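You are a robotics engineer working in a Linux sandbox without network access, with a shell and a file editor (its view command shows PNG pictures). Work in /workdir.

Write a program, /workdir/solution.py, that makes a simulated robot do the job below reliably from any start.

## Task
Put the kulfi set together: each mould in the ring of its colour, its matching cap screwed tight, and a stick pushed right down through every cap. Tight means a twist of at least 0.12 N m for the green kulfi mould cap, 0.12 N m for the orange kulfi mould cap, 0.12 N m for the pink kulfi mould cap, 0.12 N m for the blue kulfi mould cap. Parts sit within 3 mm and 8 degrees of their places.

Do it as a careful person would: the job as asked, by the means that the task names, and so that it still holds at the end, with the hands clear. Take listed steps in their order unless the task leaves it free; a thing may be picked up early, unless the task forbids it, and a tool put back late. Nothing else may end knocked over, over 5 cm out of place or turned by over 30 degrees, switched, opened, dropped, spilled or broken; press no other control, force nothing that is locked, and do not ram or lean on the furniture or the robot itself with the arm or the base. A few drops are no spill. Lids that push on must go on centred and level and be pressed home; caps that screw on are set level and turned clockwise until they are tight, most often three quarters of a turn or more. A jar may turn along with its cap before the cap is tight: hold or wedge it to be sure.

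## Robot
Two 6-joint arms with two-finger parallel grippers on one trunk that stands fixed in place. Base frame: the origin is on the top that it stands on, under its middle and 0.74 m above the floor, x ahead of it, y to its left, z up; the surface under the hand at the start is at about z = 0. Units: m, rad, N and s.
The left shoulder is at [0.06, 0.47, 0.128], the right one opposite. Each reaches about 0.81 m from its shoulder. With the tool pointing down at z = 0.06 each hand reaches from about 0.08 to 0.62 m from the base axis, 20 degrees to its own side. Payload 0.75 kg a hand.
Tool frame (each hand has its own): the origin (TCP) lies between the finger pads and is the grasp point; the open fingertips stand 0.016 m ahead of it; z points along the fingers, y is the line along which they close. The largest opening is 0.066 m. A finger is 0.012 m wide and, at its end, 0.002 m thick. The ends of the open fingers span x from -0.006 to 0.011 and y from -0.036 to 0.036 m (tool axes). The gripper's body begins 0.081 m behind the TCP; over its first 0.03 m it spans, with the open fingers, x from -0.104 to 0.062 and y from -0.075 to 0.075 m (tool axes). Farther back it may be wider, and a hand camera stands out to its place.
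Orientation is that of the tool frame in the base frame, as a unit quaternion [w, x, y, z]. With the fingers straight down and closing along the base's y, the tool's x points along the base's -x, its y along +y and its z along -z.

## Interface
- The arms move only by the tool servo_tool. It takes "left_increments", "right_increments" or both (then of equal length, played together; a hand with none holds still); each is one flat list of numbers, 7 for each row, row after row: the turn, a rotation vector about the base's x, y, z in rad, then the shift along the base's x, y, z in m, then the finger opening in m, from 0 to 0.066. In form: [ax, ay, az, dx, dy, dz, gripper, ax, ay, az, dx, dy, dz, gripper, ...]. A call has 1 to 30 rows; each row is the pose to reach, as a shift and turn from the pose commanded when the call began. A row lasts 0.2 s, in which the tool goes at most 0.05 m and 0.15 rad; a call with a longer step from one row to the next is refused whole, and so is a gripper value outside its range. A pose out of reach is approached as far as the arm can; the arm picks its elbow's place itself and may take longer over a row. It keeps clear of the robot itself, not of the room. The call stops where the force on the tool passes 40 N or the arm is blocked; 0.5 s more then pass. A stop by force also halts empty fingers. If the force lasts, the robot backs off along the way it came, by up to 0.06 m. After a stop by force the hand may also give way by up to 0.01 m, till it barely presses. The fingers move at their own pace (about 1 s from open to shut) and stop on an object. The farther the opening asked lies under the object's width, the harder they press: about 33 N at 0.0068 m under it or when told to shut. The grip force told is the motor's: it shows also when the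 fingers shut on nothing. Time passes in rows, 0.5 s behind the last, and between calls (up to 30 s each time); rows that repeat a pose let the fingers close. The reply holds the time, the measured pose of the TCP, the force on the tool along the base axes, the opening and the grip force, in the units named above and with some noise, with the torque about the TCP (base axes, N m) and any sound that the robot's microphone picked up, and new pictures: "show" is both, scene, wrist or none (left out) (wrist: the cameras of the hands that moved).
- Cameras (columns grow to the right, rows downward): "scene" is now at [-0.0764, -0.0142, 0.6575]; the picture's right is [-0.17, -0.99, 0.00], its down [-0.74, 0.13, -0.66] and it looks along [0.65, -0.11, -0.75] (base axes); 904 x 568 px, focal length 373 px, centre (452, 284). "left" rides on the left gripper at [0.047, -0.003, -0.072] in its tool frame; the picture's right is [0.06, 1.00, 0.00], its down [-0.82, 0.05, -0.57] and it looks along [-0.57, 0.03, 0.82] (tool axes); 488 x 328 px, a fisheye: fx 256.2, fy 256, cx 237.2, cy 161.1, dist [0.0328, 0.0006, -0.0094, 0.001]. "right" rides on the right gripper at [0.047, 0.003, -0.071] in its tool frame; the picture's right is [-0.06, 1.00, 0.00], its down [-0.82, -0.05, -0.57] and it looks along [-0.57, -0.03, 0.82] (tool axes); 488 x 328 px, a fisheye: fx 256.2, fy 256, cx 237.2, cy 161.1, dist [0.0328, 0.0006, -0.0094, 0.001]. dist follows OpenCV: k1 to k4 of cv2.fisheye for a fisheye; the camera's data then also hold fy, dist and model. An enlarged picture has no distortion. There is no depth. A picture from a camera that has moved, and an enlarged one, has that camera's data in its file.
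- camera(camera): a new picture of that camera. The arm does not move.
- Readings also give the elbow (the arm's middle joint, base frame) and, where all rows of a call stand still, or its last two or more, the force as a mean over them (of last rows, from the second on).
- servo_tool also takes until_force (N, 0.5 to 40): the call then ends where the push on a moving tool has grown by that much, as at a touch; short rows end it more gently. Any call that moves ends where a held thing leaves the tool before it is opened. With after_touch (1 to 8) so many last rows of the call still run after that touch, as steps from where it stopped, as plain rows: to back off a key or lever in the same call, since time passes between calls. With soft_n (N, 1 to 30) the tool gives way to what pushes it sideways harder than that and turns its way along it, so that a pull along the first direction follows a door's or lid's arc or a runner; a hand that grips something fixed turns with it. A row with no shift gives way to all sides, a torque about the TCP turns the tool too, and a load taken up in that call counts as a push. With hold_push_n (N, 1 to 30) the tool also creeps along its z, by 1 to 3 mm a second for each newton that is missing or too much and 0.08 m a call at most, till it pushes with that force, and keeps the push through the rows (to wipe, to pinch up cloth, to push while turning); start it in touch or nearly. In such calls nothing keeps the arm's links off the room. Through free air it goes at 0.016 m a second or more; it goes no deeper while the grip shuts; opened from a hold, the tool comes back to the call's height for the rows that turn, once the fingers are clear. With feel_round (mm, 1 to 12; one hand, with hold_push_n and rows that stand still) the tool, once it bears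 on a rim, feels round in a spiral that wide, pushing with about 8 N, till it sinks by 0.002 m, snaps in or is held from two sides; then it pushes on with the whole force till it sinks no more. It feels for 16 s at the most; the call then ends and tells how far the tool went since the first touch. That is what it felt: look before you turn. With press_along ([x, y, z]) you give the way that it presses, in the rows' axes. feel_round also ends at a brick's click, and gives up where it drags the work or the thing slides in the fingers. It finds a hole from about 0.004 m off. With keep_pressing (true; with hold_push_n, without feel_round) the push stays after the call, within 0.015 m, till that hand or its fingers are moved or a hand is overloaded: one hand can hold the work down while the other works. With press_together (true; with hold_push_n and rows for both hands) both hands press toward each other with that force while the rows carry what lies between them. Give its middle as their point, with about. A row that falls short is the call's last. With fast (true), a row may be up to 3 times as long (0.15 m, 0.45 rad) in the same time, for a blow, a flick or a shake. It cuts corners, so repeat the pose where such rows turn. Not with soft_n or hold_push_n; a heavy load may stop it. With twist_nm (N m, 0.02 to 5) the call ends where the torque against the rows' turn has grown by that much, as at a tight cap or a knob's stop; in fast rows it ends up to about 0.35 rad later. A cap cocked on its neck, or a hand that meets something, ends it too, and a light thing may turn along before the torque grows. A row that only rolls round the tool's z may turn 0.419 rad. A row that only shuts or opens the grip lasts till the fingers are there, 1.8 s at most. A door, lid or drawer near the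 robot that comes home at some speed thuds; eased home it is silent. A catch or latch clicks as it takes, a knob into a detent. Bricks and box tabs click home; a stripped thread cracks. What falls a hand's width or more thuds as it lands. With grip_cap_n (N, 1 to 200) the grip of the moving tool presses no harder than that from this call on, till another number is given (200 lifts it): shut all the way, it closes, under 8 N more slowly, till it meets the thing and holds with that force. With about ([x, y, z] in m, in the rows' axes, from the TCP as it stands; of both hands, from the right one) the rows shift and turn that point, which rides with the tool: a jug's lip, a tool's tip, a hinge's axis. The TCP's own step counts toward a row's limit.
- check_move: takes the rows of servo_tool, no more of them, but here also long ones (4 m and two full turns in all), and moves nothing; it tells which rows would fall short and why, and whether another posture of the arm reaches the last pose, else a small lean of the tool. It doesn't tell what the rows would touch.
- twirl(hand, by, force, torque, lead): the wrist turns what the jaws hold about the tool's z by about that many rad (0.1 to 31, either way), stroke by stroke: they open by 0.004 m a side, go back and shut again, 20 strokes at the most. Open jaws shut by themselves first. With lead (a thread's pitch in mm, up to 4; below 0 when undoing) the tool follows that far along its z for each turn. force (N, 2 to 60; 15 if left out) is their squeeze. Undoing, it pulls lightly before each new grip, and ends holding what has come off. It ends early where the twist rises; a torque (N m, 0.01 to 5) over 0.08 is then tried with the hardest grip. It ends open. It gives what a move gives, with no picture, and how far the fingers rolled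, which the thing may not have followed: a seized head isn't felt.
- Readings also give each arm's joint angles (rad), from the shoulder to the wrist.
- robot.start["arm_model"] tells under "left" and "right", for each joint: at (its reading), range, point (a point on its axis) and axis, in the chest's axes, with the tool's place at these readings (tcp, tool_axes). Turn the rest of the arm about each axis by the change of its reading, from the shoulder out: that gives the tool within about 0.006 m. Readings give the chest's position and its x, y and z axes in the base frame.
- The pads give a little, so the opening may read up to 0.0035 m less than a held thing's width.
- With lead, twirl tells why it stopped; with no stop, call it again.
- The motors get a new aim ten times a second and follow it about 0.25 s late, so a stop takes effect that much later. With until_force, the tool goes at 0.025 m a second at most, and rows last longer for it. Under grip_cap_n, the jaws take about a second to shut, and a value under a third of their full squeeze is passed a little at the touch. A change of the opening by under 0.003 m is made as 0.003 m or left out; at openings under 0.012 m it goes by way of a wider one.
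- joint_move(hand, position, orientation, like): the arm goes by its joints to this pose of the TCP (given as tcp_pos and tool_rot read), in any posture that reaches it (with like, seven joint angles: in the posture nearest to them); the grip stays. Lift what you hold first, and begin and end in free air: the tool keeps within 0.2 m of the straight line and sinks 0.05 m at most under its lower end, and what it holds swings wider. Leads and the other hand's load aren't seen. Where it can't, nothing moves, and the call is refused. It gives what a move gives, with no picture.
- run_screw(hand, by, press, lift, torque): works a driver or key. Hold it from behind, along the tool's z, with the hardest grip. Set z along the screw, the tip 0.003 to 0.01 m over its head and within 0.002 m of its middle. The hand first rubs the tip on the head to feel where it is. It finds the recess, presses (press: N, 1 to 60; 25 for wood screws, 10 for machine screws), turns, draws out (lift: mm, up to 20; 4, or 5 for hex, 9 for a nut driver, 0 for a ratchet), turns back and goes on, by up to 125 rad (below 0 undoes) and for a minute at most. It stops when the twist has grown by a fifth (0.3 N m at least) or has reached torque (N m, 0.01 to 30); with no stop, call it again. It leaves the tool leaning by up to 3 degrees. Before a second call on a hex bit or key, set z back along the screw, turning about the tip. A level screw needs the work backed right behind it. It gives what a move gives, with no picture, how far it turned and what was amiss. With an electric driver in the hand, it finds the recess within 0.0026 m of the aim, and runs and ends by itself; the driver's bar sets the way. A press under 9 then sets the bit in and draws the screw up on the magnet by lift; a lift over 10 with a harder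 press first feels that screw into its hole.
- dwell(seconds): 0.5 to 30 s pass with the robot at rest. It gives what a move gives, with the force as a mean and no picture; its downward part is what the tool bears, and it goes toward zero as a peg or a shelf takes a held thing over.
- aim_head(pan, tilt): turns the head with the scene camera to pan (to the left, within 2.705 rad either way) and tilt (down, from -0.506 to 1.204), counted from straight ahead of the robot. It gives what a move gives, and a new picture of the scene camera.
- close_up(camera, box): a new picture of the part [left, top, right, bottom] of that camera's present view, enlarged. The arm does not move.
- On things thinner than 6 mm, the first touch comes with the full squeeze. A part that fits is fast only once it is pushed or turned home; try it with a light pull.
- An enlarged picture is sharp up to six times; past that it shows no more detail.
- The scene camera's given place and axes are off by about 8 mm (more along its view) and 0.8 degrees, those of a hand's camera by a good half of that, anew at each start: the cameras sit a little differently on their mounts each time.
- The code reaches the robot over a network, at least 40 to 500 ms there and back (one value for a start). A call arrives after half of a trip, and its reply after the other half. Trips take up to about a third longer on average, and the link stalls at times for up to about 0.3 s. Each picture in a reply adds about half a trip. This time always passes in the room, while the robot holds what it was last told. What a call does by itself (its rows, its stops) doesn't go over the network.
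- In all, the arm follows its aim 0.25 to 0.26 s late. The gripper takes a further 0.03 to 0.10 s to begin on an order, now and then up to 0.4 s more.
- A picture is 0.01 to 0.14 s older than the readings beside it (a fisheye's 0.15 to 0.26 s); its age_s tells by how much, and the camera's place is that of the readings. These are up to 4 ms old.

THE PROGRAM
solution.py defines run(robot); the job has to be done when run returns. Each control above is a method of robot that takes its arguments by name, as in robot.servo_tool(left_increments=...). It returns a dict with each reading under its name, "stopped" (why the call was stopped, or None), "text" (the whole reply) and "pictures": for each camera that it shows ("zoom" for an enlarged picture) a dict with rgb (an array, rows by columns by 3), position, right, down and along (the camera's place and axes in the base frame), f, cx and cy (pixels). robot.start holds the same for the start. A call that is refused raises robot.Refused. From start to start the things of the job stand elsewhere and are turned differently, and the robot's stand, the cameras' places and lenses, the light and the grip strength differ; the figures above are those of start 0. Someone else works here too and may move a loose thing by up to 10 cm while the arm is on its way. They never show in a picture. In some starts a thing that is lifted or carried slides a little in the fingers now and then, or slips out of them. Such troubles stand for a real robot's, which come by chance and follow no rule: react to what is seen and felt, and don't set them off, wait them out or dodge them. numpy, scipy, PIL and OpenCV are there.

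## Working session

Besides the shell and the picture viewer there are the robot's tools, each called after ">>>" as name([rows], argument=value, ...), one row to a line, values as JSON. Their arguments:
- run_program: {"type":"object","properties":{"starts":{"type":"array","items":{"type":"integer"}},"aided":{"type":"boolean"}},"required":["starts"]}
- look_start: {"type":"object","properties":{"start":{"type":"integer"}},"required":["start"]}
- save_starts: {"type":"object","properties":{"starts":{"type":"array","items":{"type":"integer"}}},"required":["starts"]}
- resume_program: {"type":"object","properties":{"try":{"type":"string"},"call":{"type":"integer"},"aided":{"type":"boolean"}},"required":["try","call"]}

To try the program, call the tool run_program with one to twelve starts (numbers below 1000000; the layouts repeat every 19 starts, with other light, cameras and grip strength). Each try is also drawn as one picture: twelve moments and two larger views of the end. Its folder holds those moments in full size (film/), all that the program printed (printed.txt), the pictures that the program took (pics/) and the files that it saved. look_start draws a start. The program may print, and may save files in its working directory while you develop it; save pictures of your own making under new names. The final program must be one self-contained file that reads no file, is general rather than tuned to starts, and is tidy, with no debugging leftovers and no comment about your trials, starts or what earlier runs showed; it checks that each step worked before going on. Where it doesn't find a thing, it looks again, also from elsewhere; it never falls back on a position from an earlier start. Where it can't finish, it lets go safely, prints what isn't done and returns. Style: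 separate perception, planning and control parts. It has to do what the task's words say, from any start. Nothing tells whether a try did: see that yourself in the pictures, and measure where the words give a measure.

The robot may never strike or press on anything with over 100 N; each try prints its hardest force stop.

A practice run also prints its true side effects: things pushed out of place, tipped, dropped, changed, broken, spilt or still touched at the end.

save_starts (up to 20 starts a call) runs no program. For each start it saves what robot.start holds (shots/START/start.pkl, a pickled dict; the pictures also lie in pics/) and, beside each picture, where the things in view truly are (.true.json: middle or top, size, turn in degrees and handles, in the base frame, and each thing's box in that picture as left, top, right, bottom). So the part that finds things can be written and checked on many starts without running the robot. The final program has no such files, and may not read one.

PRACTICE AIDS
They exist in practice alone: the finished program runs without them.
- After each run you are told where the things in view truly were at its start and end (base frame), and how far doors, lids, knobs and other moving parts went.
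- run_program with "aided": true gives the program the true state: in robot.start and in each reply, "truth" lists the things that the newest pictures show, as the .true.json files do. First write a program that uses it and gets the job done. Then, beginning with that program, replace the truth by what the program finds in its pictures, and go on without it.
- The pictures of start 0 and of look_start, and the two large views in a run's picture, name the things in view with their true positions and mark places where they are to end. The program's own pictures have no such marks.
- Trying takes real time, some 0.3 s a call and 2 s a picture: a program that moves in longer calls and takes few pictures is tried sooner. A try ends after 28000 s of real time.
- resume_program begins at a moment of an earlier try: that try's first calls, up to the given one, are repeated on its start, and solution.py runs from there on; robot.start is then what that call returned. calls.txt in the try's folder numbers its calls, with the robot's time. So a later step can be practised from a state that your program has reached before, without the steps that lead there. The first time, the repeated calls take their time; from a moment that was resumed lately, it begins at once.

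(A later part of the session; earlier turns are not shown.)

```bash
cd /workdir; cp dev/solution_batch5.py solution.py; cat src/70_job.py
```

```text
# ======================================================================================
# The job: getting about and finding things
# ======================================================================================


class Surveyor:
    """Keeps the picture of the table up to date and moves the arms through it."""

    HEAD_PANS, HEAD_TILT = (-0.08, 0.5, -0.65), 0.97
    TOLERANCES = {"mould": 0.0045, "cap": 0.004, "stick": 0.007}

    def __init__(self, robot):
        self.rig, self.world = Rig(robot), World()
        self.arms = list(self.rig.arms.values())

    def travel(self, arm, joints):
        other = self.rig.other(arm)
        arm.travel(joints, self.world.obstacles(table=True, balls=arm_balls(other.kinematics, other.joints, other.balls)))

    def move(self, arm, tool):
        self.travel(arm, arm.kinematics.joints(tool))

    def park(self, arm):
        if not arm.is_parked:
            self.travel(arm, arm.kinematics.rest())

    def park_both(self):
        for arm in self.arms:
            self.park(arm)

    def head_views(self):
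        """Views of the table from the head, each another way, for as long as more are asked for."""
        for pan in self.HEAD_PANS:
            self.rig.aim_head(pan, self.HEAD_TILT)
            yield self.rig.look("scene")

    def hand_views(self):
        for arm in self.arms:
            for q in plan_search(arm.kinematics, self.world):
                self.travel(arm, q)
                yield self.rig.look(arm.name)
            self.park(arm)

    def stand_view(self):
        self.rig.aim_head(self.HEAD_PANS[0], self.HEAD_TILT)
        corners = np.array(list(itertools.product((-0.17, 0.17), (-0.05, 0.05), (-0.03, 0.13))))
        return self.rig.look("scene", self.world.stand @ corners)

    def prepare(self):
        for arm in self.arms:
            arm.glide([np.r_[arm.joints[0], arm.kinematics.rest()[1:]]])
            self.park(arm)
        self.search_stand()
        self.search_parts(self.head_views())
        self.calibrate()

    def search_stand(self):
        stand = next(filter(None, map(find_stand, self.head_views())), None)
        if not stand:
            raise Setback("the stand is nowhere to be seen")
        self.world.move_stand(stand)

    def calibrate(self):
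        """Let all three cameras see the stand, and so learn where the hands truly are."""
        rig, world, hands = self.rig, self.world, {}

        def sight(camera, view, joints=None):
            rough = Fit(view, stand_parts(), world.stand, spread(0.015, 0.008, 0.03, 0.1), 0.03)
            fit = Fit(view, stand_parts(), rough.pose, spread(0.02, 0.02, 0.1, 0.1), 0.005)
            return [Sighting(camera, view, fit, joints)] if fit.support > 0.4 else []

        sightings = sight("scene", self.stand_view())
        for arm in self.arms:
            views = []
            for q in plan_calibration(arm.kinematics, world):
                self.travel(arm, q)
                views.append(rig.look(arm.name))
                sightings += sight(arm.name, views[-1], arm.kinematics.joints(arm.reading))
            self.park(arm)
            hands[arm.name] = arm.kinematics, views[0].rays(find_fingertips(views)) @ views[0].pose.R
        world.stand, rig.scene_mount, found = calibrate(sightings, world.stand, stated_pose(rig.lenses["scene"]), hands)
        for arm in self.arms:
            arm.offsets, arm.kinematics.mount = found[arm.name]

    def track_stand(self):
        """Note where the stand is now; returns the view of it."""
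        for _ in range(2):
            view = self.stand_view()
            fit = Fit(view, stand_parts(), self.world.stand, spread(0.01, 1e-6, 1e-6, 0.05), 0.008)
            if fit.support > 0.35:
                self.world.move_stand(fit.pose)
                return view
            self.search_stand()
        raise Setback("the stand is not clearly seen")

    def inspect(self, view, colour):
        """Bring what is noted of a ring into line with what is seen there; returns the kinds that are home."""
        world = self.world
        stack = find_stack(view, colour, world.home("mould", colour), world.home("cap", colour))
        if stack is None:
            return [kind for kind in KINDS if (kind, colour) in world.fitted][:-1]
        world.note_stack(colour, stack)
        for kind in stack.keys() - {"cap"}:
            world.fitted[kind, colour].pose = world.home(kind, colour) + stack[kind]
        return [kind for kind, shift in stack.items() if length(shift) < self.TOLERANCES[kind]]

    def survey(self):
        """With the arms out of the way, check the set and find all that is not in it."""
        world = self.world
        self.park_both()
        view = self.track_stand()
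        home = {(kind, colour) for colour in COLOURS for kind in self.inspect(view, colour)}
        world.done = {(kind, colour) for kind, colour in home if kind != "cap" or world.fitted[kind, colour].tight}
        self.search_parts(self.head_views())

    def search_parts(self, views):
        """Look through views until all parts are accounted for."""
        world, block = self.world, None
        world.loose = []
        for index, view in enumerate(views):
            if index == 0 or not world.leaflet:
                world.leaflet = find_leaflet(view, world.stand) or world.leaflet
            known = [*world.fitted.values(), *(arm.carried for arm in self.arms if arm.load)]
            block = block or find_block(view)
            world.block = block or world.block
            found = find_standing_sticks(view, world.block) if world.block else []
            found += find_lying_sticks(view, known + found + world.loose)
            found += [thing for colour in COLOURS for thing in find_loose(view, colour, known, world.stand)]
            for thing in found:
                if not world.is_mirage(view.pose.p, thing):
                    world.add(thing)
            if len(world.loose) + len(known) >= len(KINDS) * len(COLOURS):
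                break
        self.park_both()


# ======================================================================================
# The job: handling the parts
# ======================================================================================


class Handler(Surveyor):
    """Picks parts up, passes them on and puts them down."""

    def check_load(self, arm, view=None):
        """Measure how the held part sits in the hand; it may have slid."""
        view, load = view or self.rig.look(arm.name), arm.load
        if not arm.is_holding:
            raise Setback(f"the {load} has slipped out of the hand")
        pivot = (load.pose.inverse() @ (UP * 0.005))[2]
        loose = np.array([0.003, 0.0004, 0.004, 0.015, 0.08, 0.015])
        seen = confirm(view, arm.carried, loose, 0.008, pivot, arm.pose.R)
        if not seen:
            raise Setback(f"the {load} is not in the hand as it was")
        load.pose = arm.pose.inverse() @ seen

    def sight_past_load(self, arm, point, find):
        """Measure the held part and `find` what is at a point, stepping aside if need be; None if it isn't there."""
        view, station = self.rig.look(arm.name), arm.joints
        self.check_load(arm, view)
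        found = find(view)
        if found is not None:
            return found
        for q in plan_side_looks(arm.kinematics, self.world, point, station[5], arm.balls):
            self.travel(arm, q)
            found = find(self.rig.look(arm.name))
            if found is not None:
                self.travel(arm, station)
                break
        return found

    def grasp(self, arm, thing, tool, loose, gate=0.012, spot=None):
        """Close in on a part along the tool's axis, correcting by sight, and grip it."""
        handling, planned = handling_at(thing.kind, spot), thing.at(thing.pose)
        arm.grip(handling.opening)
        self.move(arm, backed(tool, handling.standoff))
        for still_to_go in (0.45 * handling.standoff, 0):
            view = self.rig.look(arm.name)
            seen = confirm(view, short_of_top(view, thing), loose, gate)
            if not seen:
                raise Setback(f"the {thing} is not where it was")
            tool, thing.pose = above_table(seen @ thing.pose.inverse() @ tool, handling.opening), seen
            if length(thing.middle - planned.middle) > 0.03 or angle(seen.axis, planned.pose.axis) > 0.25:
                raise Displaced(f"the {thing} is not as it seemed from afar")
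            arm.line(backed(tool, still_to_go))
        arm.settle(tool, 0.002)
        load, arm.width = thing.at(arm.pose.inverse() @ thing.pose), handling.width
        arm.grip(0, handling.force)
        if not arm.is_holding:
            raise Setback(f"the fingers missed the {thing}")
        load.pose.p[1] -= load.middle[1]
        arm.load = load

    def release(self, arm):
        """Let go and back off."""
        handling, arm.load = HANDLING[arm.load.kind], None
        arm.grip(handling.opening)
        arm.retreat(-arm.pose.axis * handling.standoff)

    def pick_up(self, kind, colour):
        """Take a part off the table; the hands stay empty if it turns out to need another plan."""
        world = self.world
        if not any(thing.serves(kind, colour) for thing in world.loose):
            self.search_parts(itertools.chain(self.head_views(), self.hand_views()))
        things = [thing for thing in world.loose if thing.serves(kind, colour)]
        if not things:
            raise Setback(f"no {kind} for the {colour} ring is to be seen")
        for planner in (plan_pick, plan_relay_pick, plan_tight_pick):
            picks = [(pick, thing) for thing in things for pick in [planner(self.arms, world, thing, colour)] if pick]
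            if picks:
                break
        else:
            raise Setback(f"there is no way to get the {things[0]} to its ring")
        (_, arm, tool, spot), thing = min(picks, key=lambda e: e[0].cost + 10 * e[0].arm.kinematics.distance(e[1].middle))
        self.park(self.rig.other(arm))
        try:
            self.grasp(arm, thing, tool, resting_spread(thing), spot=spot)
        except Displaced:
            return
        except Setback:
            world.missed.append(tool)
            raise
        world.loose.remove(thing)
        arm.line(arm.pose + UP * LIFT)
        self.check_load(arm)

    def put_down(self, arm, rest):
        reach = plan_reach(arm.kinematics, self.world.obstacles(), rest, arm.load, LIFT)
        self.move(arm, reach.tool + UP * LIFT)
        self.check_load(arm)
        tool = aligned(reach.tool, arm.load, rest)
        arm.line(tool)
        arm.settle(tool, 0.002)
        self.world.loose.append(arm.load.at(rest))
        self.release(arm)

    def let_go(self, arm):
        """Open the hand low over a clear place, however the part sits in it."""
        tool = plan_letting_go(arm.kinematics, self.world, arm.balls)
        if not tool:
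            raise Setback(f"there is no room to put the {arm.load} down")
        self.park(self.rig.other(arm))
        self.move(arm, tool + UP * LIFT)
        arm.line(tool)
        self.release(arm)

    def hand_over(self, giver, taken):
        taker = self.rig.other(giver)
        tools = plan_handover(giver.kinematics, taker.kinematics, self.world, giver.load, taken)
        if not tools:
            return False
        self.move(giver, tools[0])
        self.check_load(giver)
        thing = giver.carried
        self.grasp(taker, thing, aligned(tools[1], taken, thing.pose), spread(0.008, 0.008, 0.02, 0.02), 0.02)
        self.release(giver)
        self.check_load(taker)
        self.park(giver)
        return True

    def pass_on(self, arm, colour):
        """Hand over, or else put down, a part that can't be fitted as it is held."""
        load = arm.load
        if load.kind == "stick" and held_height(load) > STICK_LENGTH / 2:
            load.pose = load.pose @ Pose(UP * STICK_LENGTH, yawed(0, math.pi))
        taking = can_hand_over(load) and plan_taking(self.rig.other(arm).kinematics, self.world, load, colour)
        if taking and self.hand_over(arm, taking[1]):
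            return
        relay = plan_relay(self.arms, arm, self.world, load, [load], colour)
        if relay:
            self.put_down(arm, relay[1])
        else:
            self.let_go(arm)
            self.survey()

    def fetch(self, kind, colour):
        """Get a part into a hand that can fit it at the ring of this colour: that arm and its Reach."""
        for _ in range(8):
            arm = next((arm for arm in self.arms if arm.load), None)
            if not arm:
                self.pick_up(kind, colour)
            elif not arm.load.serves(kind, colour):
                self.let_go(arm)
                self.survey()
            else:
                reach = plan_fitting(arm.kinematics, self.world, arm.load, colour)
                if reach:
                    self.park(self.rig.other(arm))
                    return arm, reach
                self.pass_on(arm, colour)
        raise Setback(f"the {kind} does not get to the {colour} ring")

    def back_off(self, arm):
        """Draw the hand back from what it was at, if the arm has the room and the reach for that."""
        obstacles, shift = self.world.obstacles(table=True), UP * 0.07 if arm.load else -arm.pose.axis * 0.05
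        now, then = (obstacles.clearance(arm_balls(arm.kinematics, q, arm.balls))
                     for q in (arm.joints, arm.kinematics.joints(arm.pose + shift)))
        if then > min(now - 0.01, 0.02):
            with contextlib.suppress(Setback):
                arm.retreat(shift)
        arm.fix_aim()

    def withdraw(self):
        """After a setback, bring both hands clear, keeping hold only of what is seen to be held."""
        self.rig.call("dwell", seconds=1.0)
        for arm in sorted(self.arms, key=lambda arm: bool(arm.load)):
            if not arm.is_holding:
                arm.load = None
            if not arm.load and arm.opening == 0:
                arm.grip(min(arm.gap + 0.02, OPEN))
            if not arm.is_parked:
                self.back_off(arm)
                self.park(arm)
        for arm in self.arms:
            if arm.load:
                try:
                    self.check_load(arm)
                except Setback:
                    self.let_go(arm)


# ======================================================================================
# The job: putting the set together
# ======================================================================================


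class Job(Handler):
    TRIES, SPARE_TRIES = 6, 24
    LIGHT_PRESS, FIRM_PRESS, TWISTS = 14, 29, (0.16, 0.16, 0.16, 0.16, 0.16, 0.14, 0.13, 0.13)

    def sight_ring(self, arm, colour):
        """How far from its known place a ring is, as a hand's camera sees it."""
        shift = confirm_ring(self.rig.look(arm.name), self.world.stand, colour)
        if shift is None:
            raise Setback(f"the {colour} ring is not where it was")
        return shift

    def empty_hands(self):
        for arm in self.arms:
            if arm.load:
                self.let_go(arm)

    def nearest_arm(self, point):
        self.empty_hands()
        arm = min(self.arms, key=lambda arm: arm.kinematics.distance(point))
        self.park(self.rig.other(arm))
        return arm

    def drag_stand(self, colour, pull):
        """Slide the stand a little, with the shut fingers in one of its empty rings."""
        ring = self.world.ring(colour)
        arm = self.nearest_arm(ring)

        def tips_at(point):
            return arm.kinematics.leaned(arm.kinematics.facing(point + UP * FINGERTIP), point)

        self.move(arm, plan_look(arm.kinematics, ring, 0, (0, 0, 0.1)))
        ring = ring + self.sight_ring(arm, colour)
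        arm.grip(0, 10)
        arm.line(tips_at(ring + UP * 0.015))
        arm.settle(tips_at(ring + UP * 0.012), 0.003)
        ring = ring - UP * 0.012
        end = ring + pull + unit(pull) * RING_SLACK
        for point in (ring, end):
            arm.line(tips_at(point), 0.006)
        trailing = unit(pull) * np.clip((end - arm.pose @ (UP * FINGERTIP)) @ unit(pull), 0, 0.02)
        for point in (end + trailing, ring + pull, ring + pull + UP * 0.05):
            arm.line(tips_at(point), 0.006)
        arm.grip(OPEN)
        self.park(arm)

    def bring_within_reach(self):
        """Slide the stand if a ring is too far from both arms for screwing a cap on there."""
        for _ in range(4):
            drag = plan_drag(self.arms, self.world)
            if not drag or any(arm.load for arm in self.arms):
                break
            self.drag_stand(*drag)
            self.survey()

    def seat_mould(self, colour):
        world, entry = self.world, HANDLING["mould"].entry
        arm, reach = self.fetch("mould", colour)
        self.move(arm, reach.tool + UP * entry)
        shift = self.sight_past_load(arm, world.ring(colour), lambda view: confirm_ring(view, world.stand, colour))
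        if shift is None:
            raise Setback(f"the {colour} ring is not where it was")
        tool = aligned(reach.tool, arm.load, world.home("mould", colour) + shift)
        arm.line(tool + UP * (entry - 0.005))
        arm.line(tool + UP * 0.015)
        arm.settle(tool + UP * 0.012)
        arm.line(tool + UP * 0.001)
        if length(arm.pose.p - tool.p) > 0.007:
            raise Setback(f"the {arm.load} does not go down into its ring")
        world.fitted["mould", colour] = arm.load.at(world.home("mould", colour))
        self.release(arm)

    def sight_mouth(self, arm, colour):
        """Measure the held cap and its mould; returns the mouth as it lies to its ring."""
        home = self.world.home("mould", colour) @ (UP * MOUTH)
        self.move(arm, plan_look(arm.kinematics, home, -ROLL_LIMIT, (0.025, 0, 0.12)))
        mouth = self.sight_past_load(arm, home, lambda view: find_mouth(view, self.world.stand, colour, home))
        if mouth is None:
            raise Setback(f"the mouth of the {colour} mould is not where it was")
        if not plan_fitting(arm.kinematics, self.world, arm.load, colour):
            raise Setback(f"the {arm.load} has tipped in the fingers")
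        return mouth

    def centre_cap(self, arm, colour):
        """Bring the held cap level and centred just over its mould; returns the middle of the mouth."""
        kinematics, mouth = arm.kinematics, self.sight_mouth(arm, colour)

        def above(height):
            tool = kinematics.facing(mouth + UP * height, 0, -ROLL_LIMIT)
            return kinematics.leaned(tool + -(tool.R @ arm.load.pose.p), tool.p)

        arm.line(above(0.013))
        arm.settle(above(0.008))
        mouth = mouth + self.sight_ring(arm, colour)
        if length((arm.carried.pose.p - mouth) * LEVEL) > 0.003:
            arm.settle(above(0.007))
        if arm.trim(arm.load.pose.p, mouth) > 0.002 or not arm.is_holding:
            raise Setback(f"the {arm.load} does not come over its mould")
        return mouth

    def start_cap(self, colour):
        """Set a cap on its mould and give it the first turns; its thread takes hold at the touch."""
        arm, _ = self.fetch("cap", colour)
        mouth = self.centre_cap(arm, colour)
        cap = self.world.fitted["cap", colour] = arm.load.at(Pose(mouth - UP * 0.008))
        try:
            arm.sink(arm.carried.pose.p[2] - cap.pose.p[2])
            arm.roll(ROLL_LIMIT)
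            arm.press(0)
        finally:
            arm.load = None
            arm.grip(OPEN)
        self.twist_cap(arm, cap, self.LIGHT_PRESS, ROLL_LIMIT)
        cap.pose = cap.pose + -UP * 0.0015

    def twist_cap(self, arm, cap, force, sweep, **stop):
        """Press the fingertips on a cap's top and turn it clockwise; tells whether it took the twist.

        The press holds the mould against the stand, so that it does not just turn along.
        """
        kinematics, top = arm.kinematics, cap.pose @ (UP * CAP_TOP)

        def hover():
            return kinematics.leaned(kinematics.facing(top + UP * (FINGERTIP + 0.009), 0, arm.joints[5]), top)

        arm.line(hover())
        arm.fix_aim()
        if arm.settle(hover(), 0.003) > 0.006:
            raise Setback(f"the hand does not come clear of the {cap}")
        arm.opening = 0.036
        arm.roll(-sweep)
        arm.trim(UP * FINGERTIP, top, 0.001)
        arm.sink((arm.pose @ (UP * FINGERTIP) - top)[2] + 0.003)
        arm.press(force)
        if abs((arm.pose @ (UP * FINGERTIP) - top)[2]) > 0.008:
            raise Setback(f"the top of the {cap} is not felt where it should be")
        try:
            arm.roll(sweep, **stop)
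        except Stopped as reason:
            if "torque" not in str(reason):
                raise
            return True
        arm.press(0)
        return False

    def tighten_cap(self, colour):
        """Turn a cap until it has taken more than the twist asked for, twice running."""
        cap = self.world.fitted["cap", colour]
        arm = min(self.arms, key=lambda arm: length(arm.pose.p - cap.middle))
        if length(arm.pose.p - cap.middle) > 0.05:
            arm = self.nearest_arm(cap.middle)
            self.move(arm, plan_look(arm.kinematics, cap.middle, 0, (0, 0, 0.08)))
            cap.pose = Pose(self.sight_hole(self.rig.look(arm.name), cap) - UP * BOSS_TOP)
        strokes = (self.twist_cap(arm, cap, self.FIRM_PRESS, Arm.ONE_CALL_SWEEP, twist_nm=twist) for twist in self.TWISTS)
        cap.tight = any(first and second for first, second in itertools.pairwise(strokes))
        arm.retreat(UP * 0.06)
        arm.fix_aim()
        if not cap.tight:
            raise Setback(f"the {cap} does not get tight")

    def sight_hole(self, view, cap):
        hole = find_opening(view, cap.pose @ (UP * BOSS_TOP), BOSS_HOLE)
        if hole is None:
            raise Setback(f"the {cap} is not where it was")
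        return hole

    def aim_stick(self, arm, cap):
        """Measure the held stick and the hole of a cap in one picture; returns the hole's middle."""
        view = self.rig.look(arm.name, np.r_[cap.pose @ rim_points(CAP), arm.carried.pose @ rim_points(STICK)])
        self.check_load(arm, view)
        stick = find_stick_ends(view, arm.carried)
        if not stick:
            raise Setback("the stick is not in the hand as it was")
        arm.load.pose = arm.pose.inverse() @ stick
        if not plan_fitting(arm.kinematics, self.world, arm.load, cap.colour):
            raise Setback("the stick has tipped in the fingers")
        return self.sight_hole(view, cap)

    def thread_stick(self, arm, cap, tool):
        """Bring the tip of the held stick into the hole of a cap; returns the hole's middle."""
        def tip_at(point):
            return arm.kinematics.leaned(aligned(tool, arm.load, Pose(point)), point)

        aside = tool.R[:, 1] * 0.012 + tool.R[:, 0] * 0.25 * arm.load.pose.p[0] + UP * 0.016
        self.move(arm, tip_at(cap.pose @ (UP * BOSS_TOP) + aside))
        hole = self.aim_stick(arm, cap)
        for _ in range(4):
            arm.line(tip_at(hole + aside))
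            hole = self.aim_stick(arm, cap)
            arm.line(tip_at(hole + UP * 0.014))
            arm.settle(tip_at(hole + UP * 0.01), 0.002)
            arm.trim(arm.load.pose.p, hole, 0.001)
            arm.sink(arm.carried.pose.p[2] - hole[2] + 0.013)
            if arm.carried.pose.p[2] < hole[2] - 0.006:
                return hole
            arm.sink(-0.018)
        raise Setback(f"the stick does not go into the {cap}")

    def push_stick(self, arm, tool, hole):
        """Guide the held stick down through a cap's hole until it meets the mould's end, and let go."""
        try:
            for depth in STICK_DEPTH * np.array([0.3, 0.65, 0.96]):
                if arm.carried.pose.p[2] > hole[2] - depth:
                    arm.line(aligned(tool, arm.load, Pose(hole - UP * depth)), 0.008)
            arm.sink(arm.carried.pose.p[2] - hole[2] + STICK_DEPTH + 0.008)
            arm.press(0)
        finally:
            self.release(arm)

    def fit_mould(self, colour):
        amiss = self.world.fitted.pop(("mould", colour), None)
        if amiss:
            self.world.loose.append(amiss)
        self.seat_mould(colour)

    def fit_cap(self, colour):
        if ("cap", colour) not in self.world.fitted:
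            self.start_cap(colour)
        self.tighten_cap(colour)

    def fit_stick(self, colour):
        world = self.world
        stick = world.fitted.get(("stick", colour))
        if stick:
            arm = self.nearest_arm(stick.middle)
            reach = plan_regrip(arm.kinematics, world, stick)
            self.grasp(arm, stick, reach.tool, spread(0.004, 0.004, 0.01))
            hole = arm.carried.pose.p * LEVEL + UP * (HOME_HEIGHT["stick"] + STICK_DEPTH)
        else:
            arm, reach = self.fetch("stick", colour)
            hole = self.thread_stick(arm, world.fitted["cap", colour], reach.tool)
            world.note_stack(colour, KINDS)
        self.push_stick(arm, reach.tool, hole)

    def undone(self):
        return [step for step in itertools.product(KINDS, COLOURS) if step not in self.world.done]

    def next_step(self, tries):
        """The first step that can be taken; one that has failed twice waits for those at other rings."""
        due = [(kind, colour) for kind, colour in self.undone() if tries[kind, colour] < self.TRIES]
        ready = [(kind, colour) for kind, colour in due
                 if all((earlier, colour) in self.world.fitted and (earlier, colour) not in due
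                        for earlier in KINDS[:KINDS.index(kind)])]
        in_hand = [step for step in ready for arm in self.arms if arm.load and arm.load.serves(*step)]
        return min(in_hand or ready, key=lambda step: tries[step] // 2, default=None)

    def work(self):
        """Do the steps in their order, and look at everything afresh after each.

        A step that has failed twice is begun anew, with its part taken up from the table again.
        """
        tries, step, troubled = Counter(), None, False
        for _ in range(len(KINDS) * len(COLOURS) + self.SPARE_TRIES):
            try:
                if troubled:
                    self.withdraw()
                    if tries[step] % 2 == 0:
                        self.empty_hands()
                self.survey()
                step = self.next_step(tries)
                if not step:
                    return
                tries[step] += 1
                self.bring_within_reach()
                {"mould": self.fit_mould, "cap": self.fit_cap, "stick": self.fit_stick}[step[0]](step[1])
                troubled = False
            except Setback as setback:
                print(f"Setback: {setback}")
                troubled = True

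    def finish(self):
        """Put down whatever is still held and take the hands away."""
        self.withdraw()
        self.empty_hands()
        self.park_both()
```

```bash
cd /workdir; cat src/10_geometry.py src/20_view.py
```

```text
import contextlib
import copy
import itertools
import math
from collections import Counter, namedtuple

import cv2
import numpy as np
from scipy.ndimage import map_coordinates
from scipy.optimize import least_squares
from scipy.spatial.transform import Rotation

# ======================================================================================
# Geometry and the measures of the set (metres, radians, newtons)
# ======================================================================================

X, Y, UP = np.eye(3)
LEVEL = X + Y
KINDS, COLOURS = ("mould", "cap", "stick"), ("green", "orange", "pink", "blue")
HUES = {"green": 112, "orange": 25, "pink": 333, "blue": 218, "wood": 36}


def turn(vector):
    return Rotation.from_rotvec(vector).as_matrix()


def turn_vector(matrix):
    return Rotation.from_matrix(matrix).as_rotvec()


def unit(v):
    return v / (np.linalg.norm(v, axis=-1, keepdims=True) + 1e-12)


def length(v):
    return float(np.linalg.norm(v))


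def angle(a, b):
    return math.acos(np.clip(unit(a) @ unit(b), -1, 1))


def heading(v):
    return math.atan2(v[1], v[0])


def swing(a, b):
    """The shortest turn that takes direction a to direction b."""
    normal = np.cross(unit(a), unit(b))
    if length(normal) < 1e-6:
        normal = np.cross(a, Y if abs(unit(a)[1]) < 0.9 else X)
    return turn(unit(normal) * angle(a, b))


class Pose:
    """A place p and an orientation R."""

    def __init__(self, p=(0, 0, 0), R=np.eye(3)):
        self.p, self.R = np.array(p, float), np.array(R, float)

    def __matmul__(self, other):
        if isinstance(other, Pose):
            return Pose(self.p + self.R @ other.p, self.R @ other.R)
        return np.asarray(other) @ self.R.T + self.p

    def __add__(self, shift):
        return Pose(self.p + shift, self.R)

    @property
    def axis(self):
        return self.R[:, 2]

    def inverse(self):
        return Pose(-self.R.T @ self.p, self.R.T)

    def nudged(self, step):
        """Shifted by step[:3] and turned about its own origin by step[3:]."""
        return Pose(self.p + step[:3], turn(step[3:]) @ self.R)

    def step_to(self, other):
        return np.r_[other.p - self.p, turn_vector(other.R @ self.R.T)]


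def yawed(yaw, pitch=0.0, roll=0.0):
    """A turn about z, then about the new y, then about the new z."""
    (a, b), (c, d), (e, f) = ((math.cos(t), math.sin(t)) for t in (yaw, pitch, roll))
    return np.array([[a * c * e - b * f, -a * c * f - b * e, a * d],
                     [b * c * e + a * f, a * e - b * c * f, b * d],
                     [-d * e, d * f, c]])


def along(point, axis):
    """The pose at a point whose z lies along the axis and whose y is level."""
    return Pose(point, yawed(heading(axis), angle(axis, UP)))


# A solid of revolution is a list of cone pieces (radius, height, radius, height) along its z.
# Each part's origin is at its lower end, and its z points up, as it sits in the finished set.
MOULD = [(0.0098, 0, 0.0189, 0.058), (0.0235, 0.058, 0.0235, 0.0608), (0.0213, 0.0608, 0.0213, 0.0917),
         (0.0219, 0.0917, 0.0219, 0.102)]
CAP = [(0.0257, 0, 0.0257, 0.0135), (0.0257, 0.0135, 0.025, 0.0142), (0.0071, 0.0142, 0.0071, 0.0205)]
STICK_LENGTH = 0.145
STICK = [(0.003, 0, 0.003, STICK_LENGTH)]
SOLIDS = {"mould": MOULD, "cap": CAP, "stick": STICK}
BULK = {"mould": 0.059, "cap": 0.008, "stick": 0.0725}
HOME_HEIGHT = {"mould": 0.010, "cap": 0.101, "stick": 0.013}
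STICK_DEPTH = 0.1085
CAP_TOP, BOSS_TOP, BOSS_HOLE, MOUTH, MOUTH_HOLE = 0.0142, 0.0205, 0.005, 0.102, 0.0203
RING, RING_HOLE = [(0.0325, 0, 0.0325, 0)], [(0.0247, 0, 0.0247, 0)]
STAND_TOP, STAND_GYRATION, RING_PITCH, RING_SLACK, STICK_TOP = 0.068, 0.11, 0.08, 0.012, 0.151
STAND_HALF_SIDES, BLOCK_SIDES = (0.167, 0.042), (0.15, 0.052)
LEAFLET_WIDTH, LEAFLET_HEIGHT, LEAFLET_FOOT = 0.42, 0.265, 0.0965
TABLE = np.array([[-0.1, -0.66], [0.75, 0.62]])


def ring_offset(colour):
    return X * RING_PITCH * (COLOURS.index(colour) - 1.5)


def resting_poses(kind):
    """The ways in which a part can rest on the table, the usual one first."""
    if kind == "cap":
        return [Pose(), Pose(UP * 0.0205, yawed(0, math.pi))]
    height, slope = {"mould": (0.0235, 0.1), "stick": (0.003, 0)}[kind]
    lying = [Pose(UP * height, yawed(yaw, math.pi / 2 - slope)) @ Pose(-UP * BULK[kind])
             for yaw in np.arange(12) * math.pi / 6]
    return lying if kind == "stick" else [Pose(UP * 0.102, yawed(0, math.pi))] + lying


def on_table(points):
    return np.all((points[..., :2] > TABLE[0]) & (points[..., :2] < TABLE[1]), axis=-1)


class Setback(Exception):
    """A step did not go as planned; the message says what was seen or felt."""


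class Displaced(Setback):
    """A part was found in another pose than was planned for; that pose has been noted."""


class Thing:
    """A mould, a cap or a stick."""

    def __init__(self, kind, colour, pose, solid=None):
        self.kind, self.colour, self.pose, self.solid = kind, colour, pose, solid or SOLIDS[kind]
        self.tight = False

    def __str__(self):
        return self.kind if self.kind == "stick" else f"{self.colour} {self.kind}"

    @property
    def middle(self):
        return self.pose @ (UP * BULK[self.kind])

    @property
    def lying(self):
        """Whether it lies or leans, rather than stands on one of its ends."""
        return abs(self.pose.axis[2]) < 0.9

    def at(self, pose):
        return Thing(self.kind, self.colour, pose, self.solid)

    def serves(self, kind, colour):
        """Whether this is such a part for the ring of that colour; any stick will do."""
        return self.kind == kind and self.colour in (colour, "wood")

# ======================================================================================
# Perception: cameras, outlines and model fits
# ======================================================================================


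def squared_up(axes):
    u, _, vt = np.linalg.svd(np.array(axes).T)
    return u @ vt


def stated_pose(picture):
    return Pose(picture["position"], squared_up([picture["right"], picture["down"], picture["along"]]))


class View:
    """A white-balanced picture together with the model of the camera that took it."""

    def __init__(self, picture, pose, cast=1.0):
        self.pose = pose
        self.rgb = cv2.GaussianBlur((picture["rgb"] / 255.0 / cast).astype(np.float32), (0, 0), 0.7)
        self.hsv = cv2.cvtColor(self.rgb, cv2.COLOR_RGB2HSV)
        self.size = np.array(self.rgb.shape[1::-1])
        self.focal = np.array([picture["f"], picture.get("fy", picture["f"])])
        self.centre = np.array([picture["cx"], picture["cy"]]) - 0.5
        self.fisheye = np.array(picture["dist"]) if picture.get("model") == "fisheye" else None
        self._edges = {}

    def _bend(self, t):
        return t * (1 + sum(k * t ** (2 * i + 2) for i, k in enumerate(self.fisheye)))

    def project(self, points):
        c = self.pose.inverse() @ points
        if self.fisheye is None:
            flat = c[..., :2] / np.maximum(c[..., 2:], 1e-3)
        else:
            off_axis = np.arctan2(np.linalg.norm(c[..., :2], axis=-1, keepdims=True), c[..., 2:])
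            flat = unit(c[..., :2]) * self._bend(np.minimum(off_axis, 1.5))
        return flat * self.focal + self.centre

    def rays(self, pixels):
        flat = (np.asarray(pixels, float) - self.centre) / self.focal
        if self.fisheye is None:
            rays = np.concatenate([flat, np.ones_like(flat[..., :1])], -1)
        else:
            t = radius = np.linalg.norm(flat, axis=-1, keepdims=True)
            for _ in range(6):
                t = t - (self._bend(t) - radius)
            rays = np.concatenate([unit(flat) * np.sin(t), np.cos(t)], -1)
        return unit(rays) @ self.pose.R.T

    def on_level(self, pixels, z):
        """Where the rays through these pixels meet the level z (far away if they don't)."""
        rays = self.rays(pixels)
        return self.pose.p + rays * (z - self.pose.p[2]) / np.minimum(rays[..., 2:], -1e-3)

    def shows(self, points, margin=0):
        pixels = self.project(points)
        return np.all((pixels >= margin) & (pixels <= self.size - 1 - margin), axis=-1)

    def box_around(self, points):
        """The part of the picture to enlarge so as to see these points."""
        pixels = np.clip(self.project(points), 0, self.size)
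        shape = self.size if self.fisheye is None else np.full(2, self.size[1])
        size = shape * np.clip(((np.ptp(pixels, axis=0) + 12) / shape).max(), 0.2, 1)
        corner = np.clip((pixels.min(0) + pixels.max(0) - size) / 2, 0, self.size - size)
        return [int(v) for v in (*corner, *(corner + size))]

    def mask(self, colour):
        hue, saturation, value = np.moveaxis(self.hsv, -1, 0)
        off = np.abs((hue - HUES[colour] + 180) % 360 - 180)
        spread, least, most = {"green": (35, 0.25, 1), "orange": (16, 0.56, 1), "pink": (20, 0.27, 1),
                               "blue": (20, 0.33, 1), "wood": (9, 0.24, 0.6)}[colour]
        chosen = (off < spread) & (saturation > least) & (saturation <= most) & (saturation * value > 0.07)
        return cv2.morphologyEx(chosen.astype(np.uint8), cv2.MORPH_OPEN, np.ones((2, 2), np.uint8))

    def edges(self, colour):
        """Rays through the borders of a colour's patches, and the outward normals there."""
        if colour not in self._edges:
            self._edges[colour] = self._find_edges(colour)
        return self._edges[colour]

    def _find_edges(self, colour):
        pixels, normals = [np.zeros((0, 2))], [np.zeros((0, 2))]
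        for contour in cv2.findContours(self.mask(colour), cv2.RETR_LIST, cv2.CHAIN_APPROX_NONE)[0]:
            line = contour[:, 0].astype(float)
            if len(line) >= 16:
                tangent = unit(np.roll(line, -3, 0) - np.roll(line, 3, 0))
                pixels.append(line)
                normals.append(tangent[:, ::-1] * [-1, 1])
        pixels, normals = np.concatenate(pixels), np.concatenate(normals)
        inside = np.all((pixels > 3) & (pixels < self.size - 4), axis=1)
        pixels, normals = pixels[inside][:30000], normals[inside][:30000]
        if len(pixels):
            pixels = self._sharpen(colour, pixels, normals)
        rays = self.rays(pixels)
        return rays, unit(self.rays(pixels + normals) - rays)

    def _sharpen(self, colour, pixels, normals):
        """Move edge pixels to where the colour's strength falls fastest."""
        pure = cv2.cvtColor(np.float32([[[HUES[colour], 1, 1]]]), cv2.COLOR_HSV2RGB)[0, 0]
        strength = self.rgb @ (pure - pure.mean())
        steps = np.arange(-3, 4.5, 0.5)
        probes = (pixels[:, None] + normals[:, None] * steps[:, None]).astype(np.float32)
        profile = cv2.remap(strength, probes[..., 0], probes[..., 1], cv2.INTER_LINEAR)
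        fall = np.maximum(-np.diff(profile, axis=1), 0)
        weight = np.maximum(fall - 0.5 * fall.max(1, keepdims=True), 0) + 1e-9
        return pixels + normals * (weight @ (steps[1:] - 0.25) / weight.sum(1))[:, None]

    def silhouette(self, solid, pose):
        picture = np.zeros(self.size[::-1], np.uint8)
        for piece in solid:
            pixels = np.clip(self.project(pose @ rim_points([piece])), -2000, 3000)
            cv2.fillConvexPoly(picture, cv2.convexHull(np.int32(pixels * 8)), 1, shift=3)
        return picture


def rim_points(solid, count=24):
    a = np.linspace(0, 2 * math.pi, count, endpoint=False)
    circle = np.stack([np.cos(a), np.sin(a), 0 * a], -1)
    return np.concatenate([circle * r + UP * h for r, h in np.reshape(solid, (-1, 2))])


def outline_gap(eye, rays, solid, pose):
    """How far rays pass outside a solid's outline, with the outline's normal and point there."""
    axis, index = pose.axis, np.arange(len(rays))
    cos = rays @ axis
    upward = unit(axis - cos[:, None] * rays + 1e-9)
    sideways = np.cross(rays, upward)
    sideways *= np.where(sideways @ (eye - pose.p) < 0, -1, 1)[:, None]
    u, v, sin, cos = (a[:, None] for a in (sideways @ (eye - pose.p), upward @ (eye - pose.p), upward @ axis, cos))
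    gaps, normals, points = [], [], []
    for r0, h0, r1, h1 in solid:
        bearing = np.zeros(len(rays))
        for span in math.pi / 2 / 6.0 ** np.arange(4):
            tried = bearing[:, None] + span * np.linspace(-1, 1, 13)
            nu, nv = np.cos(tried), np.sin(tried)
            width = np.hypot(nu, cos * nv)
            gap = u * nu + v * nv - np.maximum(h0 * sin * nv + r0 * width, h1 * sin * nv + r1 * width)
            bearing = tried[index, gap.argmax(1)]
        normal = sideways * np.cos(bearing)[:, None] + upward * np.sin(bearing)[:, None]
        radial, tangent = unit(normal - np.outer(normal @ axis, axis)), np.cross(rays, normal)
        first, edge = pose.p + h0 * axis + r0 * radial, (h1 - h0) * axis + (r1 - r0) * radial
        share = ((eye - first) * tangent).sum(1) / ((edge * tangent).sum(1) + 1e-12)
        gaps.append(gap.max(1))
        normals.append(normal)
        points.append(first + np.clip(share, 0, 1)[:, None] * edge)
    nearest = np.argmin(gaps, 0)
    return tuple(np.array(a)[nearest, index] for a in (gaps, normals, points))


class Part:
    """A solid of one colour within a rigid model; a hole has the colour outside it."""

    def __init__(self, colour, solid, place=Pose(), hole=False):
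        self.colour, self.solid, self.place, self.sign = colour, solid, place, -1 if hole else 1

    def misfit(self, view, rays, outward, pose):
        gap, normal, point = outline_gap(view.pose.p, rays, self.solid, pose @ self.place)
        facing = self.sign * (normal * outward).sum(1) > 0.6
        return np.where(facing, gap, 1.0), normal, point


class Fit:
    """Fits a rigid model of coloured parts to the colour edges in a view.

    `loose` gives the spread of the guess in shift and turn along `axes`; `gate` how far from
    the guessed outline an edge may lie. `support` is the matched length of outline.
    """

    def __init__(self, view, parts, guess, loose, gate, axes=np.eye(3)):
        self.pose, self.support, self.information = guess, 0.0, np.zeros((6, 6))
        sets = [edges for part in parts for edges in self._nearby(view, part, gate)]
        if not sets:
            return
        fine = max(0.0003, min(pixel for *_, pixel, _ in sets))
        both = np.kron(np.eye(2), axes)
        prior = both / np.square(loose) @ both.T
        for scale in np.r_[np.geomspace(max(gate, fine), fine, 9), fine, fine, fine]:
            information, pull, self.support = np.zeros((6, 6)), np.zeros(6), 0.0
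            for part, rays, outward, pixel, stride in sets:
                gap, normal, point = part.misfit(view, rays, outward, self.pose)
                width = 2 * max(scale, pixel)
                weight = np.maximum(1 - (gap / width) ** 2, 0) ** 2
                self.support += (np.abs(gap) < width / 2).sum() * pixel * stride
                slope = np.c_[normal, np.cross(point - self.pose.p, normal)]
                weighted = slope.T * weight * min(1.0, pixel * stride / 0.002) / (width / 4) ** 2
                information += weighted @ slope
                pull += weighted @ gap
            step = np.linalg.solve(information + prior, pull + prior @ self.pose.step_to(guess))
            self.pose, self.information = self.pose.nudged(step), information

    def _nearby(self, view, part, gate):
        rays, outward = view.edges(part.colour)
        rims = self.pose @ part.place @ rim_points(part.solid, 4)
        middle = rims.mean(0)
        miss = np.linalg.norm(np.cross(rays, middle - view.pose.p), axis=1)
        near = np.flatnonzero(miss < np.linalg.norm(rims - middle, axis=1).max() + 2 * gate)
        stride = 1 + len(near) // 400
        near = near[::stride]
        if len(near) > 5:
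            yield part, rays[near], outward[near], length(middle - view.pose.p) / view.focal[0], stride


def spread(shift, height, tilt, spin=1e-3):
    return np.array([shift, shift, height, tilt, tilt, spin])


def stand_parts(origin=0.0):
    places = {colour: Pose(ring_offset(colour) - origin) for colour in COLOURS}
    return [Part(c, solid, places[c], solid is RING_HOLE) for c in COLOURS for solid in (RING, RING_HOLE)]


def colour_cast(picture):
    """The tint that a camera gives to the grey of the table and the white of the stand."""
    pixels = picture["rgb"][::3, ::3].reshape(-1, 3) + 1.0
    level = pixels.mean(1)
    pixels = pixels[(level > 0.6 * np.median(level)) & (pixels.max(1) < 245)]
    return np.median(pixels / pixels.mean(1, keepdims=True), 0)
```

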